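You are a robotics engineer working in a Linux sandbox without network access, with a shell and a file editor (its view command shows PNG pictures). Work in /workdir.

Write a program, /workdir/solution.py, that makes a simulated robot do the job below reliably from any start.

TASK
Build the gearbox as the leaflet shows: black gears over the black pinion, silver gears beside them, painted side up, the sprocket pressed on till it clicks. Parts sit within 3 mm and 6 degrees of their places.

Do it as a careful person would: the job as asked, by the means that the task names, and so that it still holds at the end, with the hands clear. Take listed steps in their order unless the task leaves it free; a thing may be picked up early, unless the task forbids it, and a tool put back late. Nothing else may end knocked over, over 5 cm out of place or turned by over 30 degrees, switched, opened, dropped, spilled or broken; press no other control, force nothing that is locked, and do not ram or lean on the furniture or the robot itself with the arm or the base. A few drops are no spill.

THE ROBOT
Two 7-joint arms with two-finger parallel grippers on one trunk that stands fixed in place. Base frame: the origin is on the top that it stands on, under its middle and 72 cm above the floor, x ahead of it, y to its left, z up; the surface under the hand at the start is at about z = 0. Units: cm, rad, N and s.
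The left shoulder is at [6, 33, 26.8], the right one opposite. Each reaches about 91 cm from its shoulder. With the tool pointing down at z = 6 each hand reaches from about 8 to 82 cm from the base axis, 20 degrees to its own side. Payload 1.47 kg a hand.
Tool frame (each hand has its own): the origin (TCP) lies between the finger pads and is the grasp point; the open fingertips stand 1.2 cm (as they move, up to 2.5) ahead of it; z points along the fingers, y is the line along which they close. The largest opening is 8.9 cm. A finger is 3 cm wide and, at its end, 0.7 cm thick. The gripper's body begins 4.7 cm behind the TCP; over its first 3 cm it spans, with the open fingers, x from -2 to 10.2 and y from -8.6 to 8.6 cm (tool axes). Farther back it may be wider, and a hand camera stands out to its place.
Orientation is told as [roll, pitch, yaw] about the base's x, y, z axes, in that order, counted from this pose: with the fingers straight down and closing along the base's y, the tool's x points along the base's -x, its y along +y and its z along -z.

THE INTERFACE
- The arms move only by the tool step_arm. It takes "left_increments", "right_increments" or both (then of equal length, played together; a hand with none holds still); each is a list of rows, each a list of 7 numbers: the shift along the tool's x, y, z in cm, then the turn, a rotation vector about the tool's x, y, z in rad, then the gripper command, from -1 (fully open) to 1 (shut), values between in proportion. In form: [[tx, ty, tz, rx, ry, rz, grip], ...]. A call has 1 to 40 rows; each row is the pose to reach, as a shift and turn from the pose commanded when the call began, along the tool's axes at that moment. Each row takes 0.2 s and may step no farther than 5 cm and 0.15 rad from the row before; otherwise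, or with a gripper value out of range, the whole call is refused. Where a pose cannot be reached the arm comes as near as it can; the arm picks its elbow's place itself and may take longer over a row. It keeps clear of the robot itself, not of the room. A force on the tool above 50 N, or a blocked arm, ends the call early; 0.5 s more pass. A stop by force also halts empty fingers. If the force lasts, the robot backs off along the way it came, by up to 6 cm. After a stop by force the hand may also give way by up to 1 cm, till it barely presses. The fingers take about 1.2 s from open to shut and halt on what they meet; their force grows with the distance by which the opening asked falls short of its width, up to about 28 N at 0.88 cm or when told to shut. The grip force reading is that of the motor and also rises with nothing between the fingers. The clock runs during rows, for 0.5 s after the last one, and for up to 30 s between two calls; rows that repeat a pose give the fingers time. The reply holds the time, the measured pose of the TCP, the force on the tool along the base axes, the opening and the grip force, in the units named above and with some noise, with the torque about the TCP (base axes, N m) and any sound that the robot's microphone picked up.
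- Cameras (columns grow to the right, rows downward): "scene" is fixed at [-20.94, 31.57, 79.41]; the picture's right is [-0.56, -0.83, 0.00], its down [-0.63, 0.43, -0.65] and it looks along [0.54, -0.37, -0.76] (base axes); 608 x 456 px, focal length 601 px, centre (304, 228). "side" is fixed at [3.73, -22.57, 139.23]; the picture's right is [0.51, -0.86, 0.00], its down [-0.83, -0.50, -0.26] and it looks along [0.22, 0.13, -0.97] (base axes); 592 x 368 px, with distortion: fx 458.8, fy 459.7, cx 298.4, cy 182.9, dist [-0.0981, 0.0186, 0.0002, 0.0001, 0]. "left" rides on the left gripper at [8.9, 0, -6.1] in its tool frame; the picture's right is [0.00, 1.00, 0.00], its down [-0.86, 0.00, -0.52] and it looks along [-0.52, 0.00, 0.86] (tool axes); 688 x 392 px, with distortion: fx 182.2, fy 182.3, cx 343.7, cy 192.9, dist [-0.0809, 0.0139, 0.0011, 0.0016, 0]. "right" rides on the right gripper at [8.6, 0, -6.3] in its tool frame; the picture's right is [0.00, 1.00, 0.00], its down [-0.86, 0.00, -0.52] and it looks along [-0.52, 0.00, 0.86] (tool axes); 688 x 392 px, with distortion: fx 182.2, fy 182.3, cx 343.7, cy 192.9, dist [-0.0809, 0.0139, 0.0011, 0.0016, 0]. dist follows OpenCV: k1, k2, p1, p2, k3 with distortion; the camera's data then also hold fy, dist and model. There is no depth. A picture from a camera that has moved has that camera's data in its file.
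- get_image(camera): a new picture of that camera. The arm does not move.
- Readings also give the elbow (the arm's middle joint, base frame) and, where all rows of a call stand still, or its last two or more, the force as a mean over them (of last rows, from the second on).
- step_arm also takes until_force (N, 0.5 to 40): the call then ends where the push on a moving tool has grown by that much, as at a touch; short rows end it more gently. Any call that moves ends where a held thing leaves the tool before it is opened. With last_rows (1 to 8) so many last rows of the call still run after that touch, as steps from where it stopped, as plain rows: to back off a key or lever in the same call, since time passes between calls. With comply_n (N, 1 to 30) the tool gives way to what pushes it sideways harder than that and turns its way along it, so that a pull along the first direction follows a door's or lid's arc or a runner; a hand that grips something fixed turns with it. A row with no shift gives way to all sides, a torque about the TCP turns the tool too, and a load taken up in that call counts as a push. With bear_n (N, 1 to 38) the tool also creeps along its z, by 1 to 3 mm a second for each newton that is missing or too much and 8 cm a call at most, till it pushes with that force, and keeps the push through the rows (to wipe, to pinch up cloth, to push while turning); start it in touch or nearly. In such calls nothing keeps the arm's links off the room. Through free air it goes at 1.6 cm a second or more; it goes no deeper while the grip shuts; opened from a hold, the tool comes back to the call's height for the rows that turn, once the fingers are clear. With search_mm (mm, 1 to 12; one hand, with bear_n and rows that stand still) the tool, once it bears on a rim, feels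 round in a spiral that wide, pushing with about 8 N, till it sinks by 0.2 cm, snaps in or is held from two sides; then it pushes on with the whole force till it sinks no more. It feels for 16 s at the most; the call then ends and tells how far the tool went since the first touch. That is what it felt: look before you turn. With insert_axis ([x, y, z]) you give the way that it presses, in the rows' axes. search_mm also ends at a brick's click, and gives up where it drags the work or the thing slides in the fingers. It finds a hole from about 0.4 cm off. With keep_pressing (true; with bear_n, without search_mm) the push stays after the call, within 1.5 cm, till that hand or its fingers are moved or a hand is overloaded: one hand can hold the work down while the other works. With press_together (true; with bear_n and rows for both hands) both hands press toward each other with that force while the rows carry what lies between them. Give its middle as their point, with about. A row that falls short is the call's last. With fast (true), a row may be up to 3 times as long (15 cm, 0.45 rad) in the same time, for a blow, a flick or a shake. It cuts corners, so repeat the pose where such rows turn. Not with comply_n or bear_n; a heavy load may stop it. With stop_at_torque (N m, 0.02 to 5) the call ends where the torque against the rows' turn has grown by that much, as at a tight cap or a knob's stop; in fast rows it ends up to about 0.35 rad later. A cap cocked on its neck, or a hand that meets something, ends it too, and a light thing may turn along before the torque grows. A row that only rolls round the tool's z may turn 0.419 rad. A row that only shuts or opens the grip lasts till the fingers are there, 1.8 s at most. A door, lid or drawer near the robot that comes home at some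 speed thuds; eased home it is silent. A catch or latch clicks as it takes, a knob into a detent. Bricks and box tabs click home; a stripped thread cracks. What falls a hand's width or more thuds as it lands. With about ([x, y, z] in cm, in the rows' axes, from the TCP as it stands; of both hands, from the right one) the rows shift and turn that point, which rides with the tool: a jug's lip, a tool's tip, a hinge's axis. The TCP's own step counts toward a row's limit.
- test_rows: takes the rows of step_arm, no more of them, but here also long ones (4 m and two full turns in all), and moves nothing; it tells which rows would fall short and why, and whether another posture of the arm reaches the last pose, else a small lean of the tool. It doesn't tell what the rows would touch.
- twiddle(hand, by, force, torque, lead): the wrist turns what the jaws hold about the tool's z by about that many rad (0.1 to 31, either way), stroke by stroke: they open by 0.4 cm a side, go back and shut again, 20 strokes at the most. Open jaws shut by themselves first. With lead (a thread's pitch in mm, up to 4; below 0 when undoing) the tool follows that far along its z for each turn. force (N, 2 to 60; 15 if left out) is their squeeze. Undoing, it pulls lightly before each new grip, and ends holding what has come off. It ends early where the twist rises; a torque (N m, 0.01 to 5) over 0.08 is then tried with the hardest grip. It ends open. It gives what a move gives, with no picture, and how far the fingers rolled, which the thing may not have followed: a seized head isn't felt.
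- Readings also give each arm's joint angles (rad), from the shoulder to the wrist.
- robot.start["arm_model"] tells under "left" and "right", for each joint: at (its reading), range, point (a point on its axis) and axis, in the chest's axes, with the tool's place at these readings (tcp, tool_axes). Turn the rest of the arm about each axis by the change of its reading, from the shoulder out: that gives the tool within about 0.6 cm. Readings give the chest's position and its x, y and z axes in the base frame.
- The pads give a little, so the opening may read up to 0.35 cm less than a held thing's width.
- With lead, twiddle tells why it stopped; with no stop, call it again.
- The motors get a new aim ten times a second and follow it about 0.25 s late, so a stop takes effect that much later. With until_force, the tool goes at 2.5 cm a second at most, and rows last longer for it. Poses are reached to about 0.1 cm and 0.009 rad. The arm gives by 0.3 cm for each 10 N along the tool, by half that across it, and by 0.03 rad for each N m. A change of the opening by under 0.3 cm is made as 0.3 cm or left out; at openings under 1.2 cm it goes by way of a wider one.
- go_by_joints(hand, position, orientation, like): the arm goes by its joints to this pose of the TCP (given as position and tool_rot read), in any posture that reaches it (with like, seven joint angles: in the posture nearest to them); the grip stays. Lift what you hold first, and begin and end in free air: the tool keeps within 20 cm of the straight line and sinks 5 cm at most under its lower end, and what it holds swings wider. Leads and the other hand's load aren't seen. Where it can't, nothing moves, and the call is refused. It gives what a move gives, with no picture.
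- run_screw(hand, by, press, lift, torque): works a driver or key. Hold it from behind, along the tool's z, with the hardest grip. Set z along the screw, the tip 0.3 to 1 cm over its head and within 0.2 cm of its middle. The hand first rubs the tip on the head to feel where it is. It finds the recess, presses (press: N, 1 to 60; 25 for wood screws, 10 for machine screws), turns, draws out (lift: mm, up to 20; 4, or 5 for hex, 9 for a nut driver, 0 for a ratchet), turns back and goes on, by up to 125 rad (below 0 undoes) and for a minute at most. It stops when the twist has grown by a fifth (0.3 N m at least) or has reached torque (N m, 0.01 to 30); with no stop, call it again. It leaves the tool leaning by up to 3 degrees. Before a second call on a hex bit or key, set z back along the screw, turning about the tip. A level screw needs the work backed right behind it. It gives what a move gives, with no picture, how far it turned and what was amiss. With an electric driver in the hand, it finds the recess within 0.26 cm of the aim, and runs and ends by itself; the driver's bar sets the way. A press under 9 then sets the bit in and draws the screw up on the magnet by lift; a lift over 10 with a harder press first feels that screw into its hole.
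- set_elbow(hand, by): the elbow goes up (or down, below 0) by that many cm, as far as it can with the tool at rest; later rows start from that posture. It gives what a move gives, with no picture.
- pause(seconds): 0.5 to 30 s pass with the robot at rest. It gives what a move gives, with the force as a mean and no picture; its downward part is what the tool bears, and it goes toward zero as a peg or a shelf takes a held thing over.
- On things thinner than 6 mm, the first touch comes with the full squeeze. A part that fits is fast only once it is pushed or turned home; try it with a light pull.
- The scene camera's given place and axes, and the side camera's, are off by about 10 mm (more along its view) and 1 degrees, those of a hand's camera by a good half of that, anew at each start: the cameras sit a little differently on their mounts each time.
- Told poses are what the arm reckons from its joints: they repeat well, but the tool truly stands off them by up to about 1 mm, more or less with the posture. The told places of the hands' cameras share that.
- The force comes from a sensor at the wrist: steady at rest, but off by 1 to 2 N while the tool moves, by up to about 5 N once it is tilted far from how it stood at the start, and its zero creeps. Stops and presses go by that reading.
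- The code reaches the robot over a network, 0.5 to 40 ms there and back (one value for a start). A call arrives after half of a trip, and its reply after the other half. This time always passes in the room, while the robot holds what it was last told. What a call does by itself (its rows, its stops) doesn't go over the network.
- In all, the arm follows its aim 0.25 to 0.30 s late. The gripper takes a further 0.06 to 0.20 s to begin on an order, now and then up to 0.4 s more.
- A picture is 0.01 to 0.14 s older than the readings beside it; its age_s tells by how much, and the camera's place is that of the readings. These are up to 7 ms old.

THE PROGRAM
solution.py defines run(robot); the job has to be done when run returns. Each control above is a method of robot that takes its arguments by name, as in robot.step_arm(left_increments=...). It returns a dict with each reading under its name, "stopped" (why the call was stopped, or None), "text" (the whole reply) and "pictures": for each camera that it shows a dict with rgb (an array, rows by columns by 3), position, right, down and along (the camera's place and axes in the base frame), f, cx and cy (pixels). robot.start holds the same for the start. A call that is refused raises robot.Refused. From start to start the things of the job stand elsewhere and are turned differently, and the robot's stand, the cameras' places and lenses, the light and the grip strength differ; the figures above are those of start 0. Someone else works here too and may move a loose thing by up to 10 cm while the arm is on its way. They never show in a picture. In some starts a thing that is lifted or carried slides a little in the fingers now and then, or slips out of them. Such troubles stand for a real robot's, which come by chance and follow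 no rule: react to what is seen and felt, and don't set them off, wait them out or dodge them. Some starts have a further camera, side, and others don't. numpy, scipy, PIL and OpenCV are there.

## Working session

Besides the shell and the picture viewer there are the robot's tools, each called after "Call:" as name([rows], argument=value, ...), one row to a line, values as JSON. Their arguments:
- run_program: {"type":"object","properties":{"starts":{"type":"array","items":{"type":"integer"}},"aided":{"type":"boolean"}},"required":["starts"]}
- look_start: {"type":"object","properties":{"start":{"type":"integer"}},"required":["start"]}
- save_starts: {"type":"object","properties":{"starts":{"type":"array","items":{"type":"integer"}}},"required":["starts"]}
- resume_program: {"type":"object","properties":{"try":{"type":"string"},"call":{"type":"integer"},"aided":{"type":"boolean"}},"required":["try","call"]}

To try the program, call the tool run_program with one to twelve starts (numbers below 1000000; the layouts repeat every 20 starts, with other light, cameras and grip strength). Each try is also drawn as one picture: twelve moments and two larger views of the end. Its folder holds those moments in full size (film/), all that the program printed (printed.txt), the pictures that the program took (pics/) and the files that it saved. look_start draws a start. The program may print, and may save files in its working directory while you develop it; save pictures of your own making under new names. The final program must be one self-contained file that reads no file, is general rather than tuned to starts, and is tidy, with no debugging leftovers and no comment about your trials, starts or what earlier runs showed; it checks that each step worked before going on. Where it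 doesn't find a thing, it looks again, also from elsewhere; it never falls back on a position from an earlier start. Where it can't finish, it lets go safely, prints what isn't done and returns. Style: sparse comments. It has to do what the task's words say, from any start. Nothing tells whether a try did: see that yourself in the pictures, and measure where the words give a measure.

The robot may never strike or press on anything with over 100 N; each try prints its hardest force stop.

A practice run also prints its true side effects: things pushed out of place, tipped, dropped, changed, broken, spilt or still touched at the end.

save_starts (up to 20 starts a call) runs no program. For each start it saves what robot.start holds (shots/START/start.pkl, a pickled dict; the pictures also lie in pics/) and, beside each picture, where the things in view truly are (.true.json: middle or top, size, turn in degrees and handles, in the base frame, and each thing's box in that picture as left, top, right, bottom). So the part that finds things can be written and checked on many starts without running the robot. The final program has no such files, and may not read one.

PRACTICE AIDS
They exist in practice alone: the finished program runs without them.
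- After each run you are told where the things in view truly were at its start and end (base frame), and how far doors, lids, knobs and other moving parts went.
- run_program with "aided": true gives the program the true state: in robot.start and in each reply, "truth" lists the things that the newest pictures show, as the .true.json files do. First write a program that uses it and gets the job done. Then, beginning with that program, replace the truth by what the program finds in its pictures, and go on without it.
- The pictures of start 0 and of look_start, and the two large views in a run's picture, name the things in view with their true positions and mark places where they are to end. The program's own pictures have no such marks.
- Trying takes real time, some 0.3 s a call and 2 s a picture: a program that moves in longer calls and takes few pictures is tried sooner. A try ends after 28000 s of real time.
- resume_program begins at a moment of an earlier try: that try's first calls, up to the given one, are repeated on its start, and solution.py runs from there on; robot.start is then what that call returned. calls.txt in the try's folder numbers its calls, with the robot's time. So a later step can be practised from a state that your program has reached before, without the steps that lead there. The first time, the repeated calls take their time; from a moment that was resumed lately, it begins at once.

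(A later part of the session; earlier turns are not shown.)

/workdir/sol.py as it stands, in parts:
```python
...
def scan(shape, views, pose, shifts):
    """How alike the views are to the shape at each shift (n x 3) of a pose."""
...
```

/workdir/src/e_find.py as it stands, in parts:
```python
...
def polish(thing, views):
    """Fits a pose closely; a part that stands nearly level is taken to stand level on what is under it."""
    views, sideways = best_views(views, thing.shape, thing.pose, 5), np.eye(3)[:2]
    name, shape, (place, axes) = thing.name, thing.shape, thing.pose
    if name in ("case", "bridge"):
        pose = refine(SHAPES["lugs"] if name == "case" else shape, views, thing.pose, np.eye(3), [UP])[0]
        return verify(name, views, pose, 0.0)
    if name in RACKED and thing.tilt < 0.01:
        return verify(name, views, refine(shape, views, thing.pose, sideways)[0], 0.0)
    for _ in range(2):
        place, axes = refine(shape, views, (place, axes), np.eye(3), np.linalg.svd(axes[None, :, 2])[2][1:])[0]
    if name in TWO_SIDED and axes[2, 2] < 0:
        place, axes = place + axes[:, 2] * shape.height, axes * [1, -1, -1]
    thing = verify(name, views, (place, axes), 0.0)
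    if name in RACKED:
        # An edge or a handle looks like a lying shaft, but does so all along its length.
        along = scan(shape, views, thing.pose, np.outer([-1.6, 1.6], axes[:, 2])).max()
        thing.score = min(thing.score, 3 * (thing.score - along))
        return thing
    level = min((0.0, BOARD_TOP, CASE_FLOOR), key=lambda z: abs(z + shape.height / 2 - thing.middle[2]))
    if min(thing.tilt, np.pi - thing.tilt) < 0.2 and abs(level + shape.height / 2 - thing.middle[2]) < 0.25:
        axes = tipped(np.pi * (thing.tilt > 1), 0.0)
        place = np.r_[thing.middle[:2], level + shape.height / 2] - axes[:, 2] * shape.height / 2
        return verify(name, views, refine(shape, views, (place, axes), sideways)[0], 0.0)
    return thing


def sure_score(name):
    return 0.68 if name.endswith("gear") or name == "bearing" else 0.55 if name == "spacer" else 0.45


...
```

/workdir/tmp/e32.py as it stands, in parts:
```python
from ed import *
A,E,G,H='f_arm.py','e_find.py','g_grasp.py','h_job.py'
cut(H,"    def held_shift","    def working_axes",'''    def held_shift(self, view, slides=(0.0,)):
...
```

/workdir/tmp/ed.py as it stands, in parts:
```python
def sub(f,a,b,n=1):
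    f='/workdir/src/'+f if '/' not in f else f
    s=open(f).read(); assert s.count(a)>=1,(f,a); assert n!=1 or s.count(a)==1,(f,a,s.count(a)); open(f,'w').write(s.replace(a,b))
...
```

```bash
cd /workdir && cat > tmp/e33.py <<'EOF'
from ed import *
A,E,G,H='f_arm.py','e_find.py','g_grasp.py','h_job.py'
sub(E,'''        along = scan(shape, views, thing.pose, np.outer([-1.6, 1.6], axes[:, 2])).max()
        thing.score = min(thing.score, 3 * (thing.score - along))
''','''        if scan(shape, views, thing.pose, np.outer([-1.6, 1.6], axes[:, 2])).max() > thing.score - 0.11:
            thing.score = min(thing.score, 0.3)
''')
sub(E,'''0.68 if name.endswith("gear") or name == "bearing" else''','''0.68 if name.endswith("gear") or name in ("bearing", "dowel") else''')
EOF
PYTHONPATH=tmp:$PYTHONPATH ./py tmp/e33.py; ./py tmp/t12.py | head -9; ./py tmp/t7.py 2>&1 | cut -c1-170
```

```text
027_start63 dowel 3 10 s truth [([28.5, 6.1, 11.0], 2), ([25.3, -19.9, 3.1], 90)]
    found [ 25.28 -19.78   3.11] 81 0.84 ('left', np.float64(31.9), array([ 25.29, -19.28,   5.3 ]), array([2.78, 0.  , 0.  , 0.  ]))
027_start65 plain shaft 3 15 s truth [([36.8, -5.7, 4.0], 112)]
    found [35.91 -5.69  4.33] 70 0.59 ('right', np.float64(25.9), array([33.87, -5.8 ,  7.19]), array([3.86, 0.  , 0.45, 0.  ]))
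027_start77 dowel 3 11 s truth [([26.0, 0.7, 2.7], 90), ([24.0, -22.0, 3.0], 0)]
    hint [25.45 14.96  2.47] 66 0.52 []
    hint [ 33.63 -10.65   2.6 ] 0 0.46 []
    hint [ 34.84 -10.99   2.22] 88 0.45 []
027_start66 yellow black gear 3 1 s truth [([25.9, -9.8, 3.0], 0)]
133
  red silver gear [18.71 28.77  1.54] tilt 13: left cost 20.0 sq False d 13 psi 3.5 lean -23 bite 0.81 place [18.41 28.76  3.1 ] n=63 0.1s
  bearing [ 20.6  -28.44   1.61] tilt 64: right cost 29.7 sq False d 14 psi 3.4 lean -18 bite 0.45 place [ 19.72 -28.46   3.74] n=45 0.1s
122
  bearing [ 23.48 -37.2    1.95] tilt 0: right cost 16.2 sq False d 18 psi 2.7 lean -10 bite 0.55 place [ 23.78 -37.12   4.28] n=1170 0.8s
  bearing [ 19.93 -31.16   1.2 ] tilt 37: right cost 22.7 sq False d 14 psi 3.3 lean -26 bite 0.65 place [ 19.57 -31.16   3.32] n=41 0.1s
124
  red silver gear [17.91 29.4   0.7 ] tilt 0: left cost 21.2 sq False d 13 psi 3.4 lean -26 bite 0.59 place [18.1 29.4  2.7] n=219 0.9s
  yellow black gear [20.2  21.15  1.55] tilt 51: left cost 23.4 sq False d 18 psi 0.7 lean 18 bite 0.74 place [19.69 21.15  3.5 ] n=152 0.1s
  spacer [53.68 29.16  0.35] tilt 0: left cost 29.7 sq False d 48 psi 3.2 lean 35 bite 0.35 place [53.47 29.16  3.01] n=34 0.8s
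  bearing [ 20.13 -30.69   1.31] tilt 43: right cost 23.5 sq False d 14 psi 3.3 lean -26 bite 0.67 place [ 19.78 -30.69   3.43] n=52 0.1s
20
  bearing [ 20.39 -25.48   1.36] tilt 50: right cost 28.0 sq False d 16 psi 3.6 lean -26 bite 0.69 place [ 20.04 -25.5    3.49] n=39 0.1s
21
  spacer [16.78 21.32  0.35] tilt 0: right cost 12.2 sq True d 55 psi 1.4 lean 0 bite 0.56 place [16.78 21.32  2.64] n=1707 0.9s
  bearing [ 23.05 -37.41   1.95] tilt 0: right cost 16.3 sq False d 18 psi 2.9 lean -10 bite 0.55 place [ 23.36 -37.41   4.28] n=1161 0.9s
23
25
26
  spacer [ 49.35 -17.46   1.85] tilt 0: right cost 12.7 sq True d 46 psi 3.5 lean 0 bite 0.56 place [ 49.6  -17.46   4.14] n=413 0.8s
  bearing [ 21.22 -38.83   1.95] tilt 0: right cost 16.9 sq False d 16 psi 3.0 lean -18 bite 0.53 place [ 21.29 -38.84   4.4 ] n=883 1.0s
28
  red silver gear [20.25 27.01  2.2 ] tilt 0: right cost 13.4 sq True d 62 psi 2.6 lean 0 bite 0.88 place [20.25 27.01  3.83] n=2033 1.1s
  yellow black gear [11.42 21.63  0.7 ] tilt 0: left cost 19.3 sq False d 13 psi 2.7 lean -23 bite 0.53 place [11.42 21.17  2.95] n=980 0.9s
  spacer [49.52 16.92  0.35] tilt 0: right cost 14.2 sq True d 66 psi 0.9 lean 0 bite 0.56 place [49.52 16.92  2.64] n=818 0.8s
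29
  bearing [ 23.58 -36.47   1.95] tilt 0: right cost 18.6 sq False d 18 psi 2.2 lean -18 bite 0.53 place [ 23.63 -36.42   4.4 ] n=759 1.1s
30
  bearing [ 24.11 -35.69   1.95] tilt 0: left cost 18.8 sq False d 71 psi 2.9 lean 10 bite 0.60 place [ 24.11 -35.63   4.28] n=499 1.1s
  bearing [ 20.25 -29.26   1.31] tilt 49: right cost 29.0 sq False d 14 psi 3.3 lean -26 bite 0.43 place [ 19.67 -29.31   3.54] n=32 0.1s
32
34
  spacer [53.08 -2.36  0.89] tilt 89: right cost 39.0 sq False d 56 psi 3.7 lean 26 bite 0.59 place [53.19 -2.36  3.  ] n=32 0.1s
  bearing [ 20.44 -27.51   1.41] tilt 49: right cost 27.5 sq False d 15 psi 3.5 lean -23 bite 0.68 place [ 19.97 -27.53   3.51] n=46 0.1s
35
  red silver gear [17.92 22.87  0.7 ] tilt 0: right cost 13.4 sq True d 57 psi 4.5 lean 0 bite 0.88 place [17.92 22.87  2.33] n=910 0.9s
  spacer [52.93 -3.29  1.02] tilt 86: right cost 33.2 sq False d 55 psi 3.7 lean 35 bite 0.62 place [52.72 -3.29  3.07] n=83 0.1s
36
  yellow black gear [20.21 14.61  1.51] tilt 53: right cost 19.3 sq False d 50 psi 1.3 lean -26 bite 0.63 place [19.58 14.61  3.59] n=266 0.1s
  bearing [ 23.31 -40.58   0.45] tilt 0: left cost 21.0 sq False d 76 psi 3.2 lean 18 bite 0.61 place [ 23.36 -40.75   2.9 ] n=308 0.9s
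37
38
  red silver gear [17.29 37.82  0.7 ] tilt 0: left cost 19.2 sq False d 13 psi 2.7 lean -23 bite 0.53 place [17.63 37.82  2.68] n=126 0.9s
  spacer [38.09  3.9   1.85] tilt 0: right cost 26.2 sq False d 49 psi 1.4 lean 10 bite 0.40 place [38.14  3.87  4.32] n=13 1.0s
39
  red silver gear [15.62 25.75  0.7 ] tilt 0: left cost 19.2 sq False d 12 psi 3.3 lean -23 bite 0.53 place [15.92 25.58  2.68] n=635 1.2s
  bearing [ 23.8  -40.01   1.95] tilt 0: right cost 15.6 sq False d 19 psi 2.8 lean -10 bite 0.55 place [ 24.11 -40.01   4.28] n=1043 1.2s
```

```bash
cd /workdir && ls && wc -l src/*.py && cat dev.py && cat py
```

```text
dev.py
explore_lib.py
geo.py
hooks.py
lib2.py
mos.py
pics
py
runs
shots
sol.py
solution.py
src
start0
t.py
tmp
   42 src/a_head.py
  142 src/b_view.py
  105 src/c_shapes.py
  178 src/d_match.py
  246 src/e_find.py
  204 src/f_arm.py
  178 src/g_grasp.py
  475 src/h_job.py
 1570 total
import sys,glob,pickle,time,importlib,numpy as np,cv2,os
np.set_printoptions(suppress=True,linewidth=220,precision=2)
def build(out='sol.py',hooks=True,sab=''):
    s=''.join(open(f).read() for f in sorted(glob.glob('/workdir/src/*.py')))
    if hooks: s+=open('/workdir/hooks.py').read().replace('#SAB',sab)
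    open('/workdir/'+out,'w').write(s.rstrip('\n')+'\n')
build()
import sol
from sol import *
import builtins; print=builtins.print
from geo import grid
GOOD=[n for n in range(20,40) if n not in (24,27,31)]
def truth(n):
    import json
    o={}
    for f in glob.glob(f'/workdir/shots/{n%20}/pics/*.true.json'):
        for t in json.load(open(f))['things']: o[(t['name'],tuple(t['centre']))]=t
    return list(o.values())
def load(n,cache=True):
    s,L=pickle.load(open(glob.glob(f'/workdir/runs/0[12][019]_start{n}/log.pkl')[0],'rb'))
    V={};M={}
    f=f'/workdir/tmp/mount{n}.pkl'
    for h in HANDS:
        M[h]=Mount(s['pictures'][h],np.array(s[h+'_position']),Rotation.from_euler('xyz',s[h+'_tool_rot']).as_matrix()@TOOL_DOWN,np.array([6,33 if h=='left' else -33,0.]))
        V[h]=[View(p,M[h],r[h+'_opening']) for t,c,p,r,T in L if c==h]
    if cache and os.path.exists(f):
        c=pickle.load(open(f,'rb'))
        for h in HANDS:
            M[h].origin,M[h].axes,M[h].droop=c[h]
            for v in V[h]: v.set_mount(M[h])
    else:
        for h in HANDS:
            t=time.time();b=calibrate(M[h],V[h])
            print(n,h,M[h].origin-M[h].told_origin,np.degrees(turn_vector(M[h].axes@M[h].told_axes.T)),np.degrees(M[h].droop),round(time.time()-t,1))
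        pickle.dump({h:(M[h].origin,M[h].axes,M[h].droop) for h in HANDS},open(f,'wb'))
    return V,M
def loadg(n):
    V,M=load(n)
    for h in HANDS:
        g=wood_gain(V[h])
        for v in V[h]: v.gain=g
    return V['left']+V['right']
def tname(t):
    n=t['name'].replace(' ringed','')
    return {'bronze spacer':'spacer','ball bearing':'bearing','dowel pin':'dowel','drive sprocket':'sprocket','bearing plate':'bridge','gearbox case':'case'}.get(n,n)
def overlay(shape,view,pose,size=200):
    p=Patch(view,shape,pose,0.3)
    if not p.usable: return np.zeros((size,2*size,3),np.uint8)
    a=np.clip(p.colours,0,255).astype(np.uint8)[:,:,::-1];k=size/max(a.shape[:2])
    a=cv2.resize(a,None,fx=k,fy=k,interpolation=cv2.INTER_CUBIC)
    b=a.copy();l=cv2.resize(p.labels(pose,8),a.shape[1::-1],interpolation=cv2.INTER_NEAREST)
    e=(l!=np.roll(l,1,0))|(l!=np.roll(l,1,1));b[e]=(255,0,255)
    return np.hstack([a,b])

def views(run):
    f=glob.glob(f'/workdir/runs/{run}*/views.pkl');assert len(f)==1,f
    L=pickle.load(open(f[0],'rb'))
    for e in L:
        v=View.__new__(View);v.__dict__.update(e['view']);v.rgb=cv2.imdecode(v.rgb,1);v.free=cv2.imdecode(v.free,0);e['view']=v
    return L
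#!/bin/bash
cd /workdir; OMP_NUM_THREADS=1 PYTHONPATH=/workdir:$PYTHONPATH exec python "$@"
```

```bash
cd /workdir && cat src/a_*.py src/b_*.py
```

```text
"""Builds the gearbox: survey with both hand cameras, then fetch, measure, seat and check each part."""
from contextlib import suppress

import cv2
import numpy as np
from scipy import ndimage
from scipy.optimize import least_squares
from scipy.spatial.transform import Rotation

HANDS = ("left", "right")
UP = np.array([0.0, 0.0, 1.0])
TOOL_DOWN = np.diag([-1.0, 1.0, -1.0])


class Trouble(Exception):
    """A step did not work."""


def turn(vector):
    return Rotation.from_rotvec(vector).as_matrix()


def turn_vector(matrix):
    return Rotation.from_matrix(matrix).as_rotvec()


def unit(v):
    return v / np.maximum(np.linalg.norm(v, axis=-1, keepdims=True), 1e-9)


def wrap(angle):
    return (angle + np.pi) % (2 * np.pi) - np.pi


def heading(angle):
    return np.stack([np.cos(angle), np.sin(angle), 0 * angle], -1)


def finger_reach(opening):
    """How far the fingertips stand ahead of the TCP."""
    return np.sqrt(5.5 ** 2 - (opening / 2 - 0.9) ** 2) - 3.0


# ---------------------------------------------------------------- pictures

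class View:
    """A picture of a hand camera, with the pose of camera and tool."""

    def __init__(self, picture, mount, opening):
        self.rgb = picture["rgb"]
        self.focal = np.array([picture["f"], picture.get("fy", picture["f"])])
        self.centre = np.array([picture["cx"], picture["cy"]])
        self.dist = np.array(picture.get("dist", np.zeros(5)), float)
        self.opening = opening
        origin, axes = camera_pose(picture)
        self.told_tool = axes @ mount.told_axes.T
        self.tcp = origin - self.told_tool @ mount.told_origin
        self.set_mount(mount)

    def set_mount(self, mount):
        self.tool_axes = mount.true_tool(self.tcp, self.told_tool)
        self.origin = self.tcp + self.tool_axes @ mount.origin
        self.axes = self.tool_axes @ mount.axes
        self.free = np.ones(self.rgb.shape[:2], np.uint8)
        for side in (-1, 1):
            inner, tip = self.opening / 2 - 0.05, finger_reach(self.opening) + 0.1
            corners = [(x * w, side * y, z) for x in (-1, 1) for w, y, z in (
                (1.1, inner, tip), (1.1, inner + 0.8, tip), (1.6, inner, -1.5), (1.6, inner + 1.5, 0.3),
                (1.9, inner + 2.6, -1.8), (2.2, inner + 4.0, -4.7), (1.6, inner, -4.7))]
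            outline = self.project(self.tcp + np.array(corners) @ self.tool_axes.T)
            cv2.fillConvexPoly(self.free, cv2.convexHull(np.int32(outline)), 0)
        self.free[int(0.8 * len(self.free)):] = 0

    def project(self, points):
        q = (points - self.origin) @ self.axes
        depth = np.maximum(q[..., 2], 1e-3)
        x, y = q[..., 0] / depth, q[..., 1] / depth
        k1, k2, p1, p2 = self.dist[:4]
        r2 = np.minimum(x * x + y * y, 9.0)
        gain = 1 + r2 * (k1 + k2 * r2)
        u = x * gain + 2 * p1 * x * y + p2 * (r2 + 2 * x * x)
        v = y * gain + 2 * p2 * x * y + p1 * (r2 + 2 * y * y)
        return np.clip(np.stack([u, v], -1) * self.focal + self.centre, -3000, 3000)

    def sights(self, pixels):
        """Unit rays in the camera's own axes."""
        matrix = np.array([[self.focal[0], 0, self.centre[0]], [0, self.focal[1], self.centre[1]], [0, 0, 1]])
        flat = cv2.undistortPointsIter(np.float64(pixels).reshape(-1, 1, 2), matrix, self.dist, None, None,
                                       (3, 30, 1e-6)).reshape(-1, 2)
        return unit(np.c_[flat, np.ones(len(flat))])

    def sample(self, image, points):
        """Values of image where the points (rows x columns x 3) appear, and which of them can be seen."""
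        at = np.float32(self.project(points))
        seen = cv2.remap(self.free, at, None, cv2.INTER_NEAREST) > 0
        return cv2.remap(image, at, None, cv2.INTER_LINEAR, borderMode=cv2.BORDER_REPLICATE), seen


def camera_pose(picture):
    u, _, v = np.linalg.svd(np.array([picture["right"], picture["down"], picture["along"]], float).T)
    return np.array(picture["position"], float), u @ v


class Mount:
    """Where a camera sits on its tool, and how the tool droops from the pose that its arm tells."""

    def __init__(self, picture, tcp, axes, base):
        origin, camera = camera_pose(picture)
        self.told_origin, self.told_axes, self.base = axes.T @ (origin - tcp), axes.T @ camera, base
        self.adjust(np.zeros(8))

    def adjust(self, change):
        self.origin, self.axes = self.told_origin + change[:3], turn(change[3:6]) @ self.told_axes
        self.droop = change[6:]

    def true_tool(self, tcp, axes):
        out = unit((tcp - self.base) * [1, 1, 0])
        return turn(self.droop[0] * np.cross(UP, out) + self.droop[1] * out) @ axes


def plan_grid(low, high, per_cm, z=0.0):
    """Points of a level plane; rows run along x, columns along y."""
    x, y = np.meshgrid(np.arange(low[0], high[0], 1 / per_cm), np.arange(low[1], high[1], 1 / per_cm), indexing="ij")
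    return np.stack([x, y, np.full_like(x, z)], -1)


def match_features(views):
    """Pairs of rays to the same spot of the table, as (view, view, ray, ray) arrays."""
    sift, found = cv2.SIFT_create(1500, contrastThreshold=0.008), []
    for view in views:
        grid = plan_grid(view.tcp[:2] - 24, view.tcp[:2] + 24, 10, 0.7)
        grey, seen = view.sample(cv2.cvtColor(view.rgb, cv2.COLOR_RGB2GRAY), grid)
        keys, descriptors = sift.detectAndCompute(grey, cv2.erode(np.uint8(seen), np.ones((9, 9))))
        spots = grid[0, 0] + np.array([(k.pt[1] - 0.25, k.pt[0] - 0.25, 0) for k in keys]) / 10
        found.append((spots, descriptors, unit((spots - view.origin) @ view.axes)))
    pairs = []
    for i, (spots_a, descriptors_a, rays_a) in enumerate(found):
        for j, (spots_b, descriptors_b, rays_b) in enumerate(found[:i]):
            near = np.uint8(np.linalg.norm(spots_a[:, None] - spots_b, axis=2) < 5)
            for best in cv2.BFMatcher().knnMatch(descriptors_a, descriptors_b, k=2, mask=near):
                if len(best) == 2 and best[0].distance < 0.7 * best[1].distance:
                    pairs.append((i, j, rays_a[best[0].queryIdx], rays_b[best[0].trainIdx]))
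    if len(pairs) < 60:
        raise Trouble("too little is seen to calibrate a hand camera")
    return [np.array(column) for column in zip(*pairs)]


def calibrate(mount, views):
    """Corrects the mount so that the views agree and the table lies at z = 0."""
    first, second, rays_a, rays_b = match_features(views)
    tcps, tools = np.array([v.tcp for v in views]), np.array([v.told_tool for v in views])

    def geometry(change):
        mount.adjust(change)
        true = mount.true_tool(tcps, tools)
        origins, axes = tcps + true @ mount.origin, true @ mount.axes
        a, b = np.einsum("nij,nj->ni", axes[first], rays_a), np.einsum("nij,nj->ni", axes[second], rays_b)
        base = origins[second] - origins[first]
        across_a, across_b, normal = np.cross(base, a), np.cross(base, b), np.cross(a, b)
        miss = views[0].focal[0] * (across_a * b).sum(1) / np.sqrt((across_a ** 2 + across_b ** 2).sum(1))
        height = origins[first, 2] + a[:, 2] * (across_b * normal).sum(1) / ((normal ** 2).sum(1) + 1e-9)
        return miss, height

    change, sizes = np.zeros(8), [1] * 3 + [0.03] * 5
    first_free = np.array([1, 1, 0, 1, 1, 1, 0, 0])
    for scale in (4, 1.5, 0.5):
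        change = least_squares(lambda c: np.r_[geometry(c * first_free)[0], c * (1 - first_free)], change,
                               loss="cauchy", f_scale=scale, x_scale=sizes).x
    miss, height = geometry(change)
    levels = np.arange(-3, 5, 0.05)
    votes = np.exp(-0.5 * ((height[abs(miss) < 1, None] - levels) / 0.15) ** 2).sum(0)
    peaks = levels[(votes == ndimage.maximum_filter1d(votes, 21)) & (votes > 0.2 * votes.max())]
    table = (abs(miss) < 1) & (abs(height - peaks[0]) < 0.4)

    def errors(c):
        miss, height = geometry(c)
        return np.r_[miss, 4 * height[table]]

    change[2] += peaks[0]
    change = least_squares(errors, change, loss="cauchy", f_scale=0.5, x_scale=sizes).x
    mount.adjust(change)
    for view in views:
        view.set_mount(mount)
```

```bash
cd /workdir && cat src/c_*.py src/d_*.py
```

```text
# ---------------------------------------------------------------- shapes of the parts

COLOURS = {
    "ground": (174, 152, 115), "steel": (166, 163, 155), "steel side": (125, 113, 95), "teeth": (85, 80, 70),
    "end": (188, 186, 177), "black": (72, 71, 67), "black side": (40, 36, 30), "hole": (55, 50, 44),
    "through": (66, 58, 45), "red": (191, 72, 67), "seal": (196, 100, 88), "yellow": (232, 194, 84),
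    "blue": (75, 110, 195), "green": (84, 163, 101), "bronze": (212, 158, 92), "bronze side": (109, 76, 36),
    "inside": (110, 90, 66), "race": (195, 183, 176), "drum side": (87, 76, 60), "cast": (205, 202, 190),
    "cast side": (123, 120, 107), "floor": (170, 168, 156), "bore": (60, 58, 55),
    "tips": (118, 107, 88)}
LABELS = {name: i for i, name in enumerate(COLOURS)}
PALETTE = np.float32(list(COLOURS.values()))
CIRCLE = heading(np.linspace(0, 2 * np.pi, 28, endpoint=False)) * 1.004


def ring(radius, z, x=0.0, y=0.0):
    return CIRCLE * radius + (x, y, z)


class Shape:
    """Stacked cylinders and holes about the z axis of a part; its origin is the middle of its foot."""

    def __init__(self, solids, holes=(), rim=0.5):
        self.rim = rim
        self.solids = [self.prism(*solid) for solid in solids]
        self.holes = [self.prism(*hole) for hole in holes]
        self.points = np.concatenate([np.r_[low, high] for low, high, _, _ in self.solids])
        self.height = self.points[:, 2].max()
        self.radius = np.hypot(*self.points[:, :2].T).max()

    @staticmethod
    def prism(circles, z0, z1, side, face):
        circles = [(circles,)] if np.isscalar(circles) else circles
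        low, high = (np.concatenate([ring(c[0], z, *c[1:]) for c in circles]) for z in (z0, z1))
        return low, high, LABELS[side], LABELS[face]

    def outlines(self, view, pose):
        """(convex polygon in the picture, label) from back to front."""
        place, axes = pose
        eye = (view.origin - place) @ axes
        prisms = sorted(self.solids, key=lambda s: -abs((s[0][0, 2] + s[1][0, 2]) / 2 - eye[2])) + self.holes
        pixels = np.float32(view.project(place + np.concatenate([np.r_[p[0], p[1]] for p in prisms]) @ axes.T))
        drawn, at = [], 0
        for i, (low, high, side, face) in enumerate(prisms):
            far, near = pixels[at:at + len(low)], pixels[at + len(low):at + 2 * len(low)]
            at += 2 * len(low)
            if eye[2] < low[0, 2]:
                far, near = near, far
            end_seen = not low[0, 2] < eye[2] < high[0, 2]
            if i < len(self.solids):
                if abs(axes[2, 2]) < (0.35 if self.height < 2 else 0.7):
                    side, face = face, side  # the light comes from above
                drawn.append((cv2.convexHull(np.r_[far, near]), side))
                if end_seen:
                    drawn.append((cv2.convexHull(near), face))
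            elif end_seen:
                drawn.append((cv2.convexHull(near), side))
                area, both = cv2.intersectConvexConvex(cv2.convexHull(near), cv2.convexHull(far))
                if area > 0:
                    drawn.append((both, face))
        return drawn


def gear_shape(paint, body, width):
    face, side = ("black", "black side") if body == "black" else ("steel", "teeth")
    return Shape([(width / 2 + 0.05, 0.0, 1.05, side, face), (min(1.57, width / 2 - 0.08), 1.05, 1.06, paint, paint),
                  (1.12, 1.05, 1.4, side, face)], [(0.77, 0.0, 1.4, "hole", "through")])


GEAR_WIDTHS = {("red", "silver"): 5.6, ("yellow", "black"): 3.1, ("yellow", "silver"): 4.9, ("blue", "black"): 3.7,
               ("blue", "silver"): 4.3, ("green", "black"): 4.5, ("green", "silver"): 3.5}
# Places along the case's axis, from the plain shaft's bore.
PINION_AT, DRUM_AT, POSTS_AT = 4.2, -5.0, (8.2, -8.2)
LUGS = [(7.5, -6.39), (-7.5, -6.43), (11.0, -3.08), (-11.0, -3.5), (11.0, 3.5), (-11.0, 3.1), (8.1, 6.21), (-6.1, 6.2)]

SHAPES = {f"{paint} {body} gear": gear_shape(paint, body, width) for (paint, body), width in GEAR_WIDTHS.items()}
SHAPES["spacer"] = Shape([(1.1, 0, 0.7, "bronze side", "bronze")], [(0.78, 0, 0.7, "bronze side", "inside")])
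SHAPES["bearing"] = Shape([(1.6, 0.02, 0.88, "steel side", "race"), (1.38, 0.01, 0.02, "seal", "seal"),
                           (1.38, 0.88, 0.89, "seal", "seal"), (0.97, 0, 0.01, "race", "race"),
                           (0.97, 0.89, 0.9, "race", "race")], [(0.74, 0, 0.9, "hole", "through")])
SHAPES["sprocket"] = Shape([(2.85, 0.2, 0.4, "tips", "tips"), (2.4, 0.1, 0.6, "black", "black"),
                            (1.3, 0.6, 1.1, "black side", "black")],
                           [(0.62, 0, 1.1, "bore", "through")])
SHAPES["dowel"] = Shape([(0.4, 0, 2.2, "steel side", "end")], rim=0.35)
SHAPES["pinion shaft"] = Shape([(0.55, 0, 1.7, "steel side", "end"), (1.25, 1.7, 2.9, "black side", "black"),
                                (1.05, 2.9, 3.3, "red", "red"), (0.7, 3.3, 9.4, "steel side", "end")])
SHAPES["plain shaft"] = Shape([(0.55, 0, 1.6, "steel side", "end"), (1.05, 1.6, 2.0, "steel side", "steel"),
                               (0.7, 2.0, 9.4, "steel side", "steel"), (0.55, 9.4, 10.8, "steel side", "end")])
SHAPES["shift drum"] = Shape([(0.55, 0, 1.7, "steel side", "end"), (1.6, 1.7, 7.8, "drum side", "steel"),
                              (0.6, 7.8, 9.8, "steel side", "end")])
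SHAPES["bridge"] = Shape(
    [([(0.85, 8.2), (2.0, 4.2), (2.0, 0), (0.85, -8.2)], 0, 0.5, "cast side", "floor")]
    + [([(r, x)], 0.5, 0.9, "cast side", "cast") for r, x in ((0.9, 8.2), (2.07, 4.2), (2.07, 0), (1.1, -5), (0.9, -8.2))],
    [([(1.63, x)], 0.35, 0.9, "cast side", "floor") for x in (4.2, 0)]
    + [([(1.16, x)], 0, 0.35, "cast side", "through") for x in (4.2, 0)]
    + [([(r, x)], 0, 0.9, "hole", "through") for r, x in ((0.45, 8.2), (0.7, -5), (0.45, -8.2))])
LUG_PRISMS = [([(r, *lug)], z, z, colour, colour) for lug in LUGS
              for r, z, colour in ((0.72, 2.52, "cast"), (0.27, 2.55, "bore"))]
SHAPES["lugs"] = Shape(LUG_PRISMS, rim=0.0)
SHAPES["case"] = Shape(
    [([(0.25, 0.96 * x, 0.93 * y) for x, y in LUGS], 0, 2.5, "cast side", "cast"),
     ([(0.1, 0.93 * x, 0.88 * y) for x, y in LUGS], 2.51, 2.51, "floor", "floor")] + LUG_PRISMS
    + [([(r, x)], z, z, colour, colour) for x in (PINION_AT, 0, DRUM_AT)
       for r, z, colour in ((1.65, 2.65, "cast"), (0.6, 2.7, "bore"))])

# ---------------------------------------------------------------- matching shapes to pictures

# Brightness counts for less than hue, as metal may glare or go dark.
TONES = np.float32([[0.15, 1, 0.5], [0.15, -1, 0.5], [0.15, 0, -1]])


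def wood_gain(views):
    """Channel gains that give the board its usual colour."""
    pixels = []
    for view in views:
        colours, seen = view.sample(view.rgb, plan_grid(view.tcp[:2] - 15, view.tcp[:2] + 15, 2, 1.5))
        pixels.append(colours[seen] + 1.0)
    pixels = np.concatenate(pixels)
    blueness = pixels[:, 2] / pixels[:, 1]
    return np.float32(PALETTE[0] / np.median(pixels[blueness < np.quantile(blueness, 0.45)], 0))


def detail(image, weights, width):
    """An image less its local mean."""
    mean = cv2.GaussianBlur(image * weights[..., None], (0, 0), width)
    return image - mean / (cv2.GaussianBlur(weights, (0, 0), width)[..., None] + 1e-6)


def likeness(picture, drawing, weights):
    """For each place of a drawing in a picture, how alike they are (1 at best)."""
    drawing = drawing * weights[..., None]
    energy = cv2.matchTemplate((picture ** 2).sum(2), weights, cv2.TM_CCORR)
    return 2 * cv2.matchTemplate(picture, drawing, cv2.TM_CCORR) / (energy + (drawing ** 2).sum() + 1)


class Patch:
    """The piece of a view round a shape's pose, where drawings of the shape are compared with it."""

    def __init__(self, view, shape, pose, slack):
        self.view, self.shape = view, shape
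        corners = view.project(pose[0] + shape.points @ pose[1].T)
        self.scale = view.focal[0] / max((pose[0] - view.origin) @ view.axes[:, 2], 5.0)
        self.pad = int(self.scale * (slack + 0.6)) + 2
        size = np.array(view.free.shape[::-1])
        self.low = np.clip(np.int32(corners.min(0)) - self.pad, 0, size)
        self.high = np.clip(np.int32(corners.max(0)) + self.pad + 1, 0, size)
        window = np.s_[self.low[1]:self.high[1], self.low[0]:self.high[0]]
        self.colours = view.rgb[window] * view.gain
        self.free = np.float32(view.free[window])
        self.usable = self.free.sum() > 60 and min(self.free.shape) > 8

    def labels(self, pose, fine):
        image = np.zeros(fine * np.array(self.free.shape), np.uint8)
        for polygon, label in self.shape.outlines(self.view, pose):
            corners = ((polygon.reshape(-1, 2) - self.low + 0.5) * fine - 0.5) * 16
            cv2.fillConvexPoly(image, np.int32(corners.round()), label, cv2.LINE_8, 4)
        return image

    def shrink(self, image, blur):
        return cv2.GaussianBlur(cv2.resize(image, self.free.shape[::-1], interpolation=cv2.INTER_AREA), (0, 0), blur)

    def draw(self, labels, palette, blur=0.7):
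        return self.shrink(np.take(palette, labels, axis=0), blur)

    def region(self, labels):
        """Weights: the shape and a rim round it, as far as the fingers leave them in sight."""
        inside = np.uint8(cv2.resize(np.uint8(labels > 0) * 255, self.free.shape[::-1],
                                     interpolation=cv2.INTER_AREA) < 128)
        return self.free * (cv2.distanceTransform(inside, cv2.DIST_L2, 3) <= self.shape.rim * self.scale)

    def detail(self, image, weights):
        return detail(image, weights, max(2.5, 0.9 * self.scale))

    def likeness(self, pose):
        """The likeness for each shift of the drawing by up to pad pixels."""
        labels = self.labels(pose, 2)
        weights = self.region(labels)
        if weights.sum() < 20:
            return None
        bare = self.shrink(np.float32(labels == 0), 0.7)
        around = self.free * (bare > 0.99) + 1e-3
        ground = self.colours - detail(self.colours, around, max(2.5, 1.2 * self.scale))
        drawing = self.draw(labels, PALETTE) + bare[..., None] * (ground - PALETTE[0])
        drawing = self.detail(drawing @ TONES, np.ones_like(weights))
        picture = self.detail(self.colours @ TONES, self.free) * self.free[..., None]
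        picture = cv2.copyMakeBorder(picture, *[self.pad] * 4, cv2.BORDER_CONSTANT)
        rows, columns = np.nonzero(weights)
        r0, r1, c0, c1 = rows.min(), rows.max() + 1, columns.min(), columns.max() + 1
        return likeness(picture[r0:r1 + 2 * self.pad, c0:c1 + 2 * self.pad], drawing[r0:r1, c0:c1],
                        weights[r0:r1, c0:c1])

    def linearise(self, pose, nudged, blur):
        """Normal equations for the nudges, with the colours fitted anew; also the share explained."""
        labels = self.labels(pose, 4)
        weights = self.region(labels)
        inside = weights > 0
        if inside.sum() < 20:
            return None
        used = np.flatnonzero(np.bincount(labels.ravel()))
        covers = np.stack([self.shrink(np.float32(labels == k), np.hypot(blur, 0.6)) for k in used], -1)
        picture = cv2.GaussianBlur(self.colours, (0, 0), blur) @ TONES
        expected = PALETTE[used] @ TONES
        basis = covers[inside]
        palette = np.zeros_like(PALETTE)
        palette[used] = expected + np.linalg.solve(basis.T @ basis + 0.5 * np.eye(len(used)),
                                                   basis.T @ (picture[inside] - basis @ expected))
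        drawing = np.float32(covers @ palette[used])
        error = self.detail(picture - drawing, weights)[inside]
        size = (error ** 2).sum(1)
        noise = np.median(size) + 4
        trust = np.repeat(1 / (1 + size / (4 * noise)), 3) / noise
        slopes = np.stack([self.detail(self.draw(self.labels(other, 4), palette, np.hypot(blur, 0.6)) - drawing,
                                       weights)[inside].ravel() for other in nudged] or [0 * trust], 1)
        explained = 1 - size.sum() / ((self.detail(picture, weights)[inside] ** 2).sum() + 4 * len(size))
        return slopes.T @ (slopes * trust[:, None]), slopes.T @ (trust * error.ravel()), explained


def clarity(view, shape, pose):
    """How well a view shows a shape: from above, and a disc also from before its face."""
    sight = unit(view.origin - pose[0] - pose[1][:, 2] * shape.height / 2)
    facing = sight @ pose[1][:, 2] * (1 if pose[1][2, 2] > 0 else -1)
    return max(sight[2], 0.05) * (max(facing, -0.5 * facing, 0.1) if shape.height < 2 else 1)


def best_views(views, shape, pose, count):
    """The views that show a shape best."""
    ranked, middle = [], pose[0] + pose[1][:, 2] * shape.height / 2
    for view in views:
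        column, row = np.int32(view.project(middle))
        if 8 <= row < view.free.shape[0] and 8 <= column < view.free.shape[1] - 8 and view.free[row, column]:
            ranked.append((np.linalg.norm(middle - view.origin) / clarity(view, shape, pose), view))
    return [view for _, view in sorted(ranked, key=lambda pair: pair[0])[:count]]


def scan(shape, views, pose, shifts):
    """How alike the views are to the shape at each shift (n x 3) of a pose."""
    middle = pose[0] + pose[1] @ shape.points.mean(0)
    total, weight = np.zeros(len(shifts)), 1e-9
    for view in views:
        patch = Patch(view, shape, pose, 1.2 * np.linalg.norm(shifts, axis=1).max())
        alike = patch.likeness(pose) if patch.usable else None
        if alike is not None:
            moved = view.project(middle + shifts) - view.project(middle) + patch.pad
            share = clarity(view, shape, pose) ** 2
            total += share * ndimage.map_coordinates(alike, moved.T[::-1], order=1)
            weight += share
    return total / weight


def lattice(*axes):
    return np.stack(np.meshgrid(*axes, indexing="ij"), -1).reshape(-1, len(axes)).astype(float)


def span(half, step):
    return np.arange(-half, half + 1e-6, step)


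def refine(shape, views, pose, shifts=(), turns=(), blurs=(1.5, 1.0, 0.6, 0.5, 0.5)):
    """Adjusts a pose along the given directions and about the given axes; returns it with the share explained."""
    patches = [patch for patch in (Patch(view, shape, pose, 0.6) for view in views) if patch.usable]
    middle = shape.points.mean(0)
    lever = max(shape.radius, shape.height / 2)
    moves = np.array([np.r_[0.05 * unit(np.array(d, float)), 0, 0, 0] for d in shifts]
                     + [np.r_[0, 0, 0, 0.06 / lever * unit(np.array(a, float))] for a in turns]).reshape(-1, 6)

    def moved(change):
        axes = turn(change[3:]) @ pose[1]
        return pose[0] + change[:3] + (pose[1] - axes) @ middle, axes

    terms = []
    for i, blur in enumerate(blurs):
        sign = (-1) ** i
        terms = [patch.linearise(pose, [moved(sign * move) for move in moves], blur) for patch in patches]
        terms = [term for term in terms if term is not None]
        if not terms:
            return pose, 0.0
        if len(moves):
            step = np.linalg.solve(sum(t[0] for t in terms) + 0.05 * np.eye(len(moves)), sum(t[1] for t in terms))
            step *= 1.3 / max(1.0, abs(step).max() / 5)
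            pose = moved(sign * step @ moves)
    return pose, float(np.mean([t[2] for t in terms]))
```

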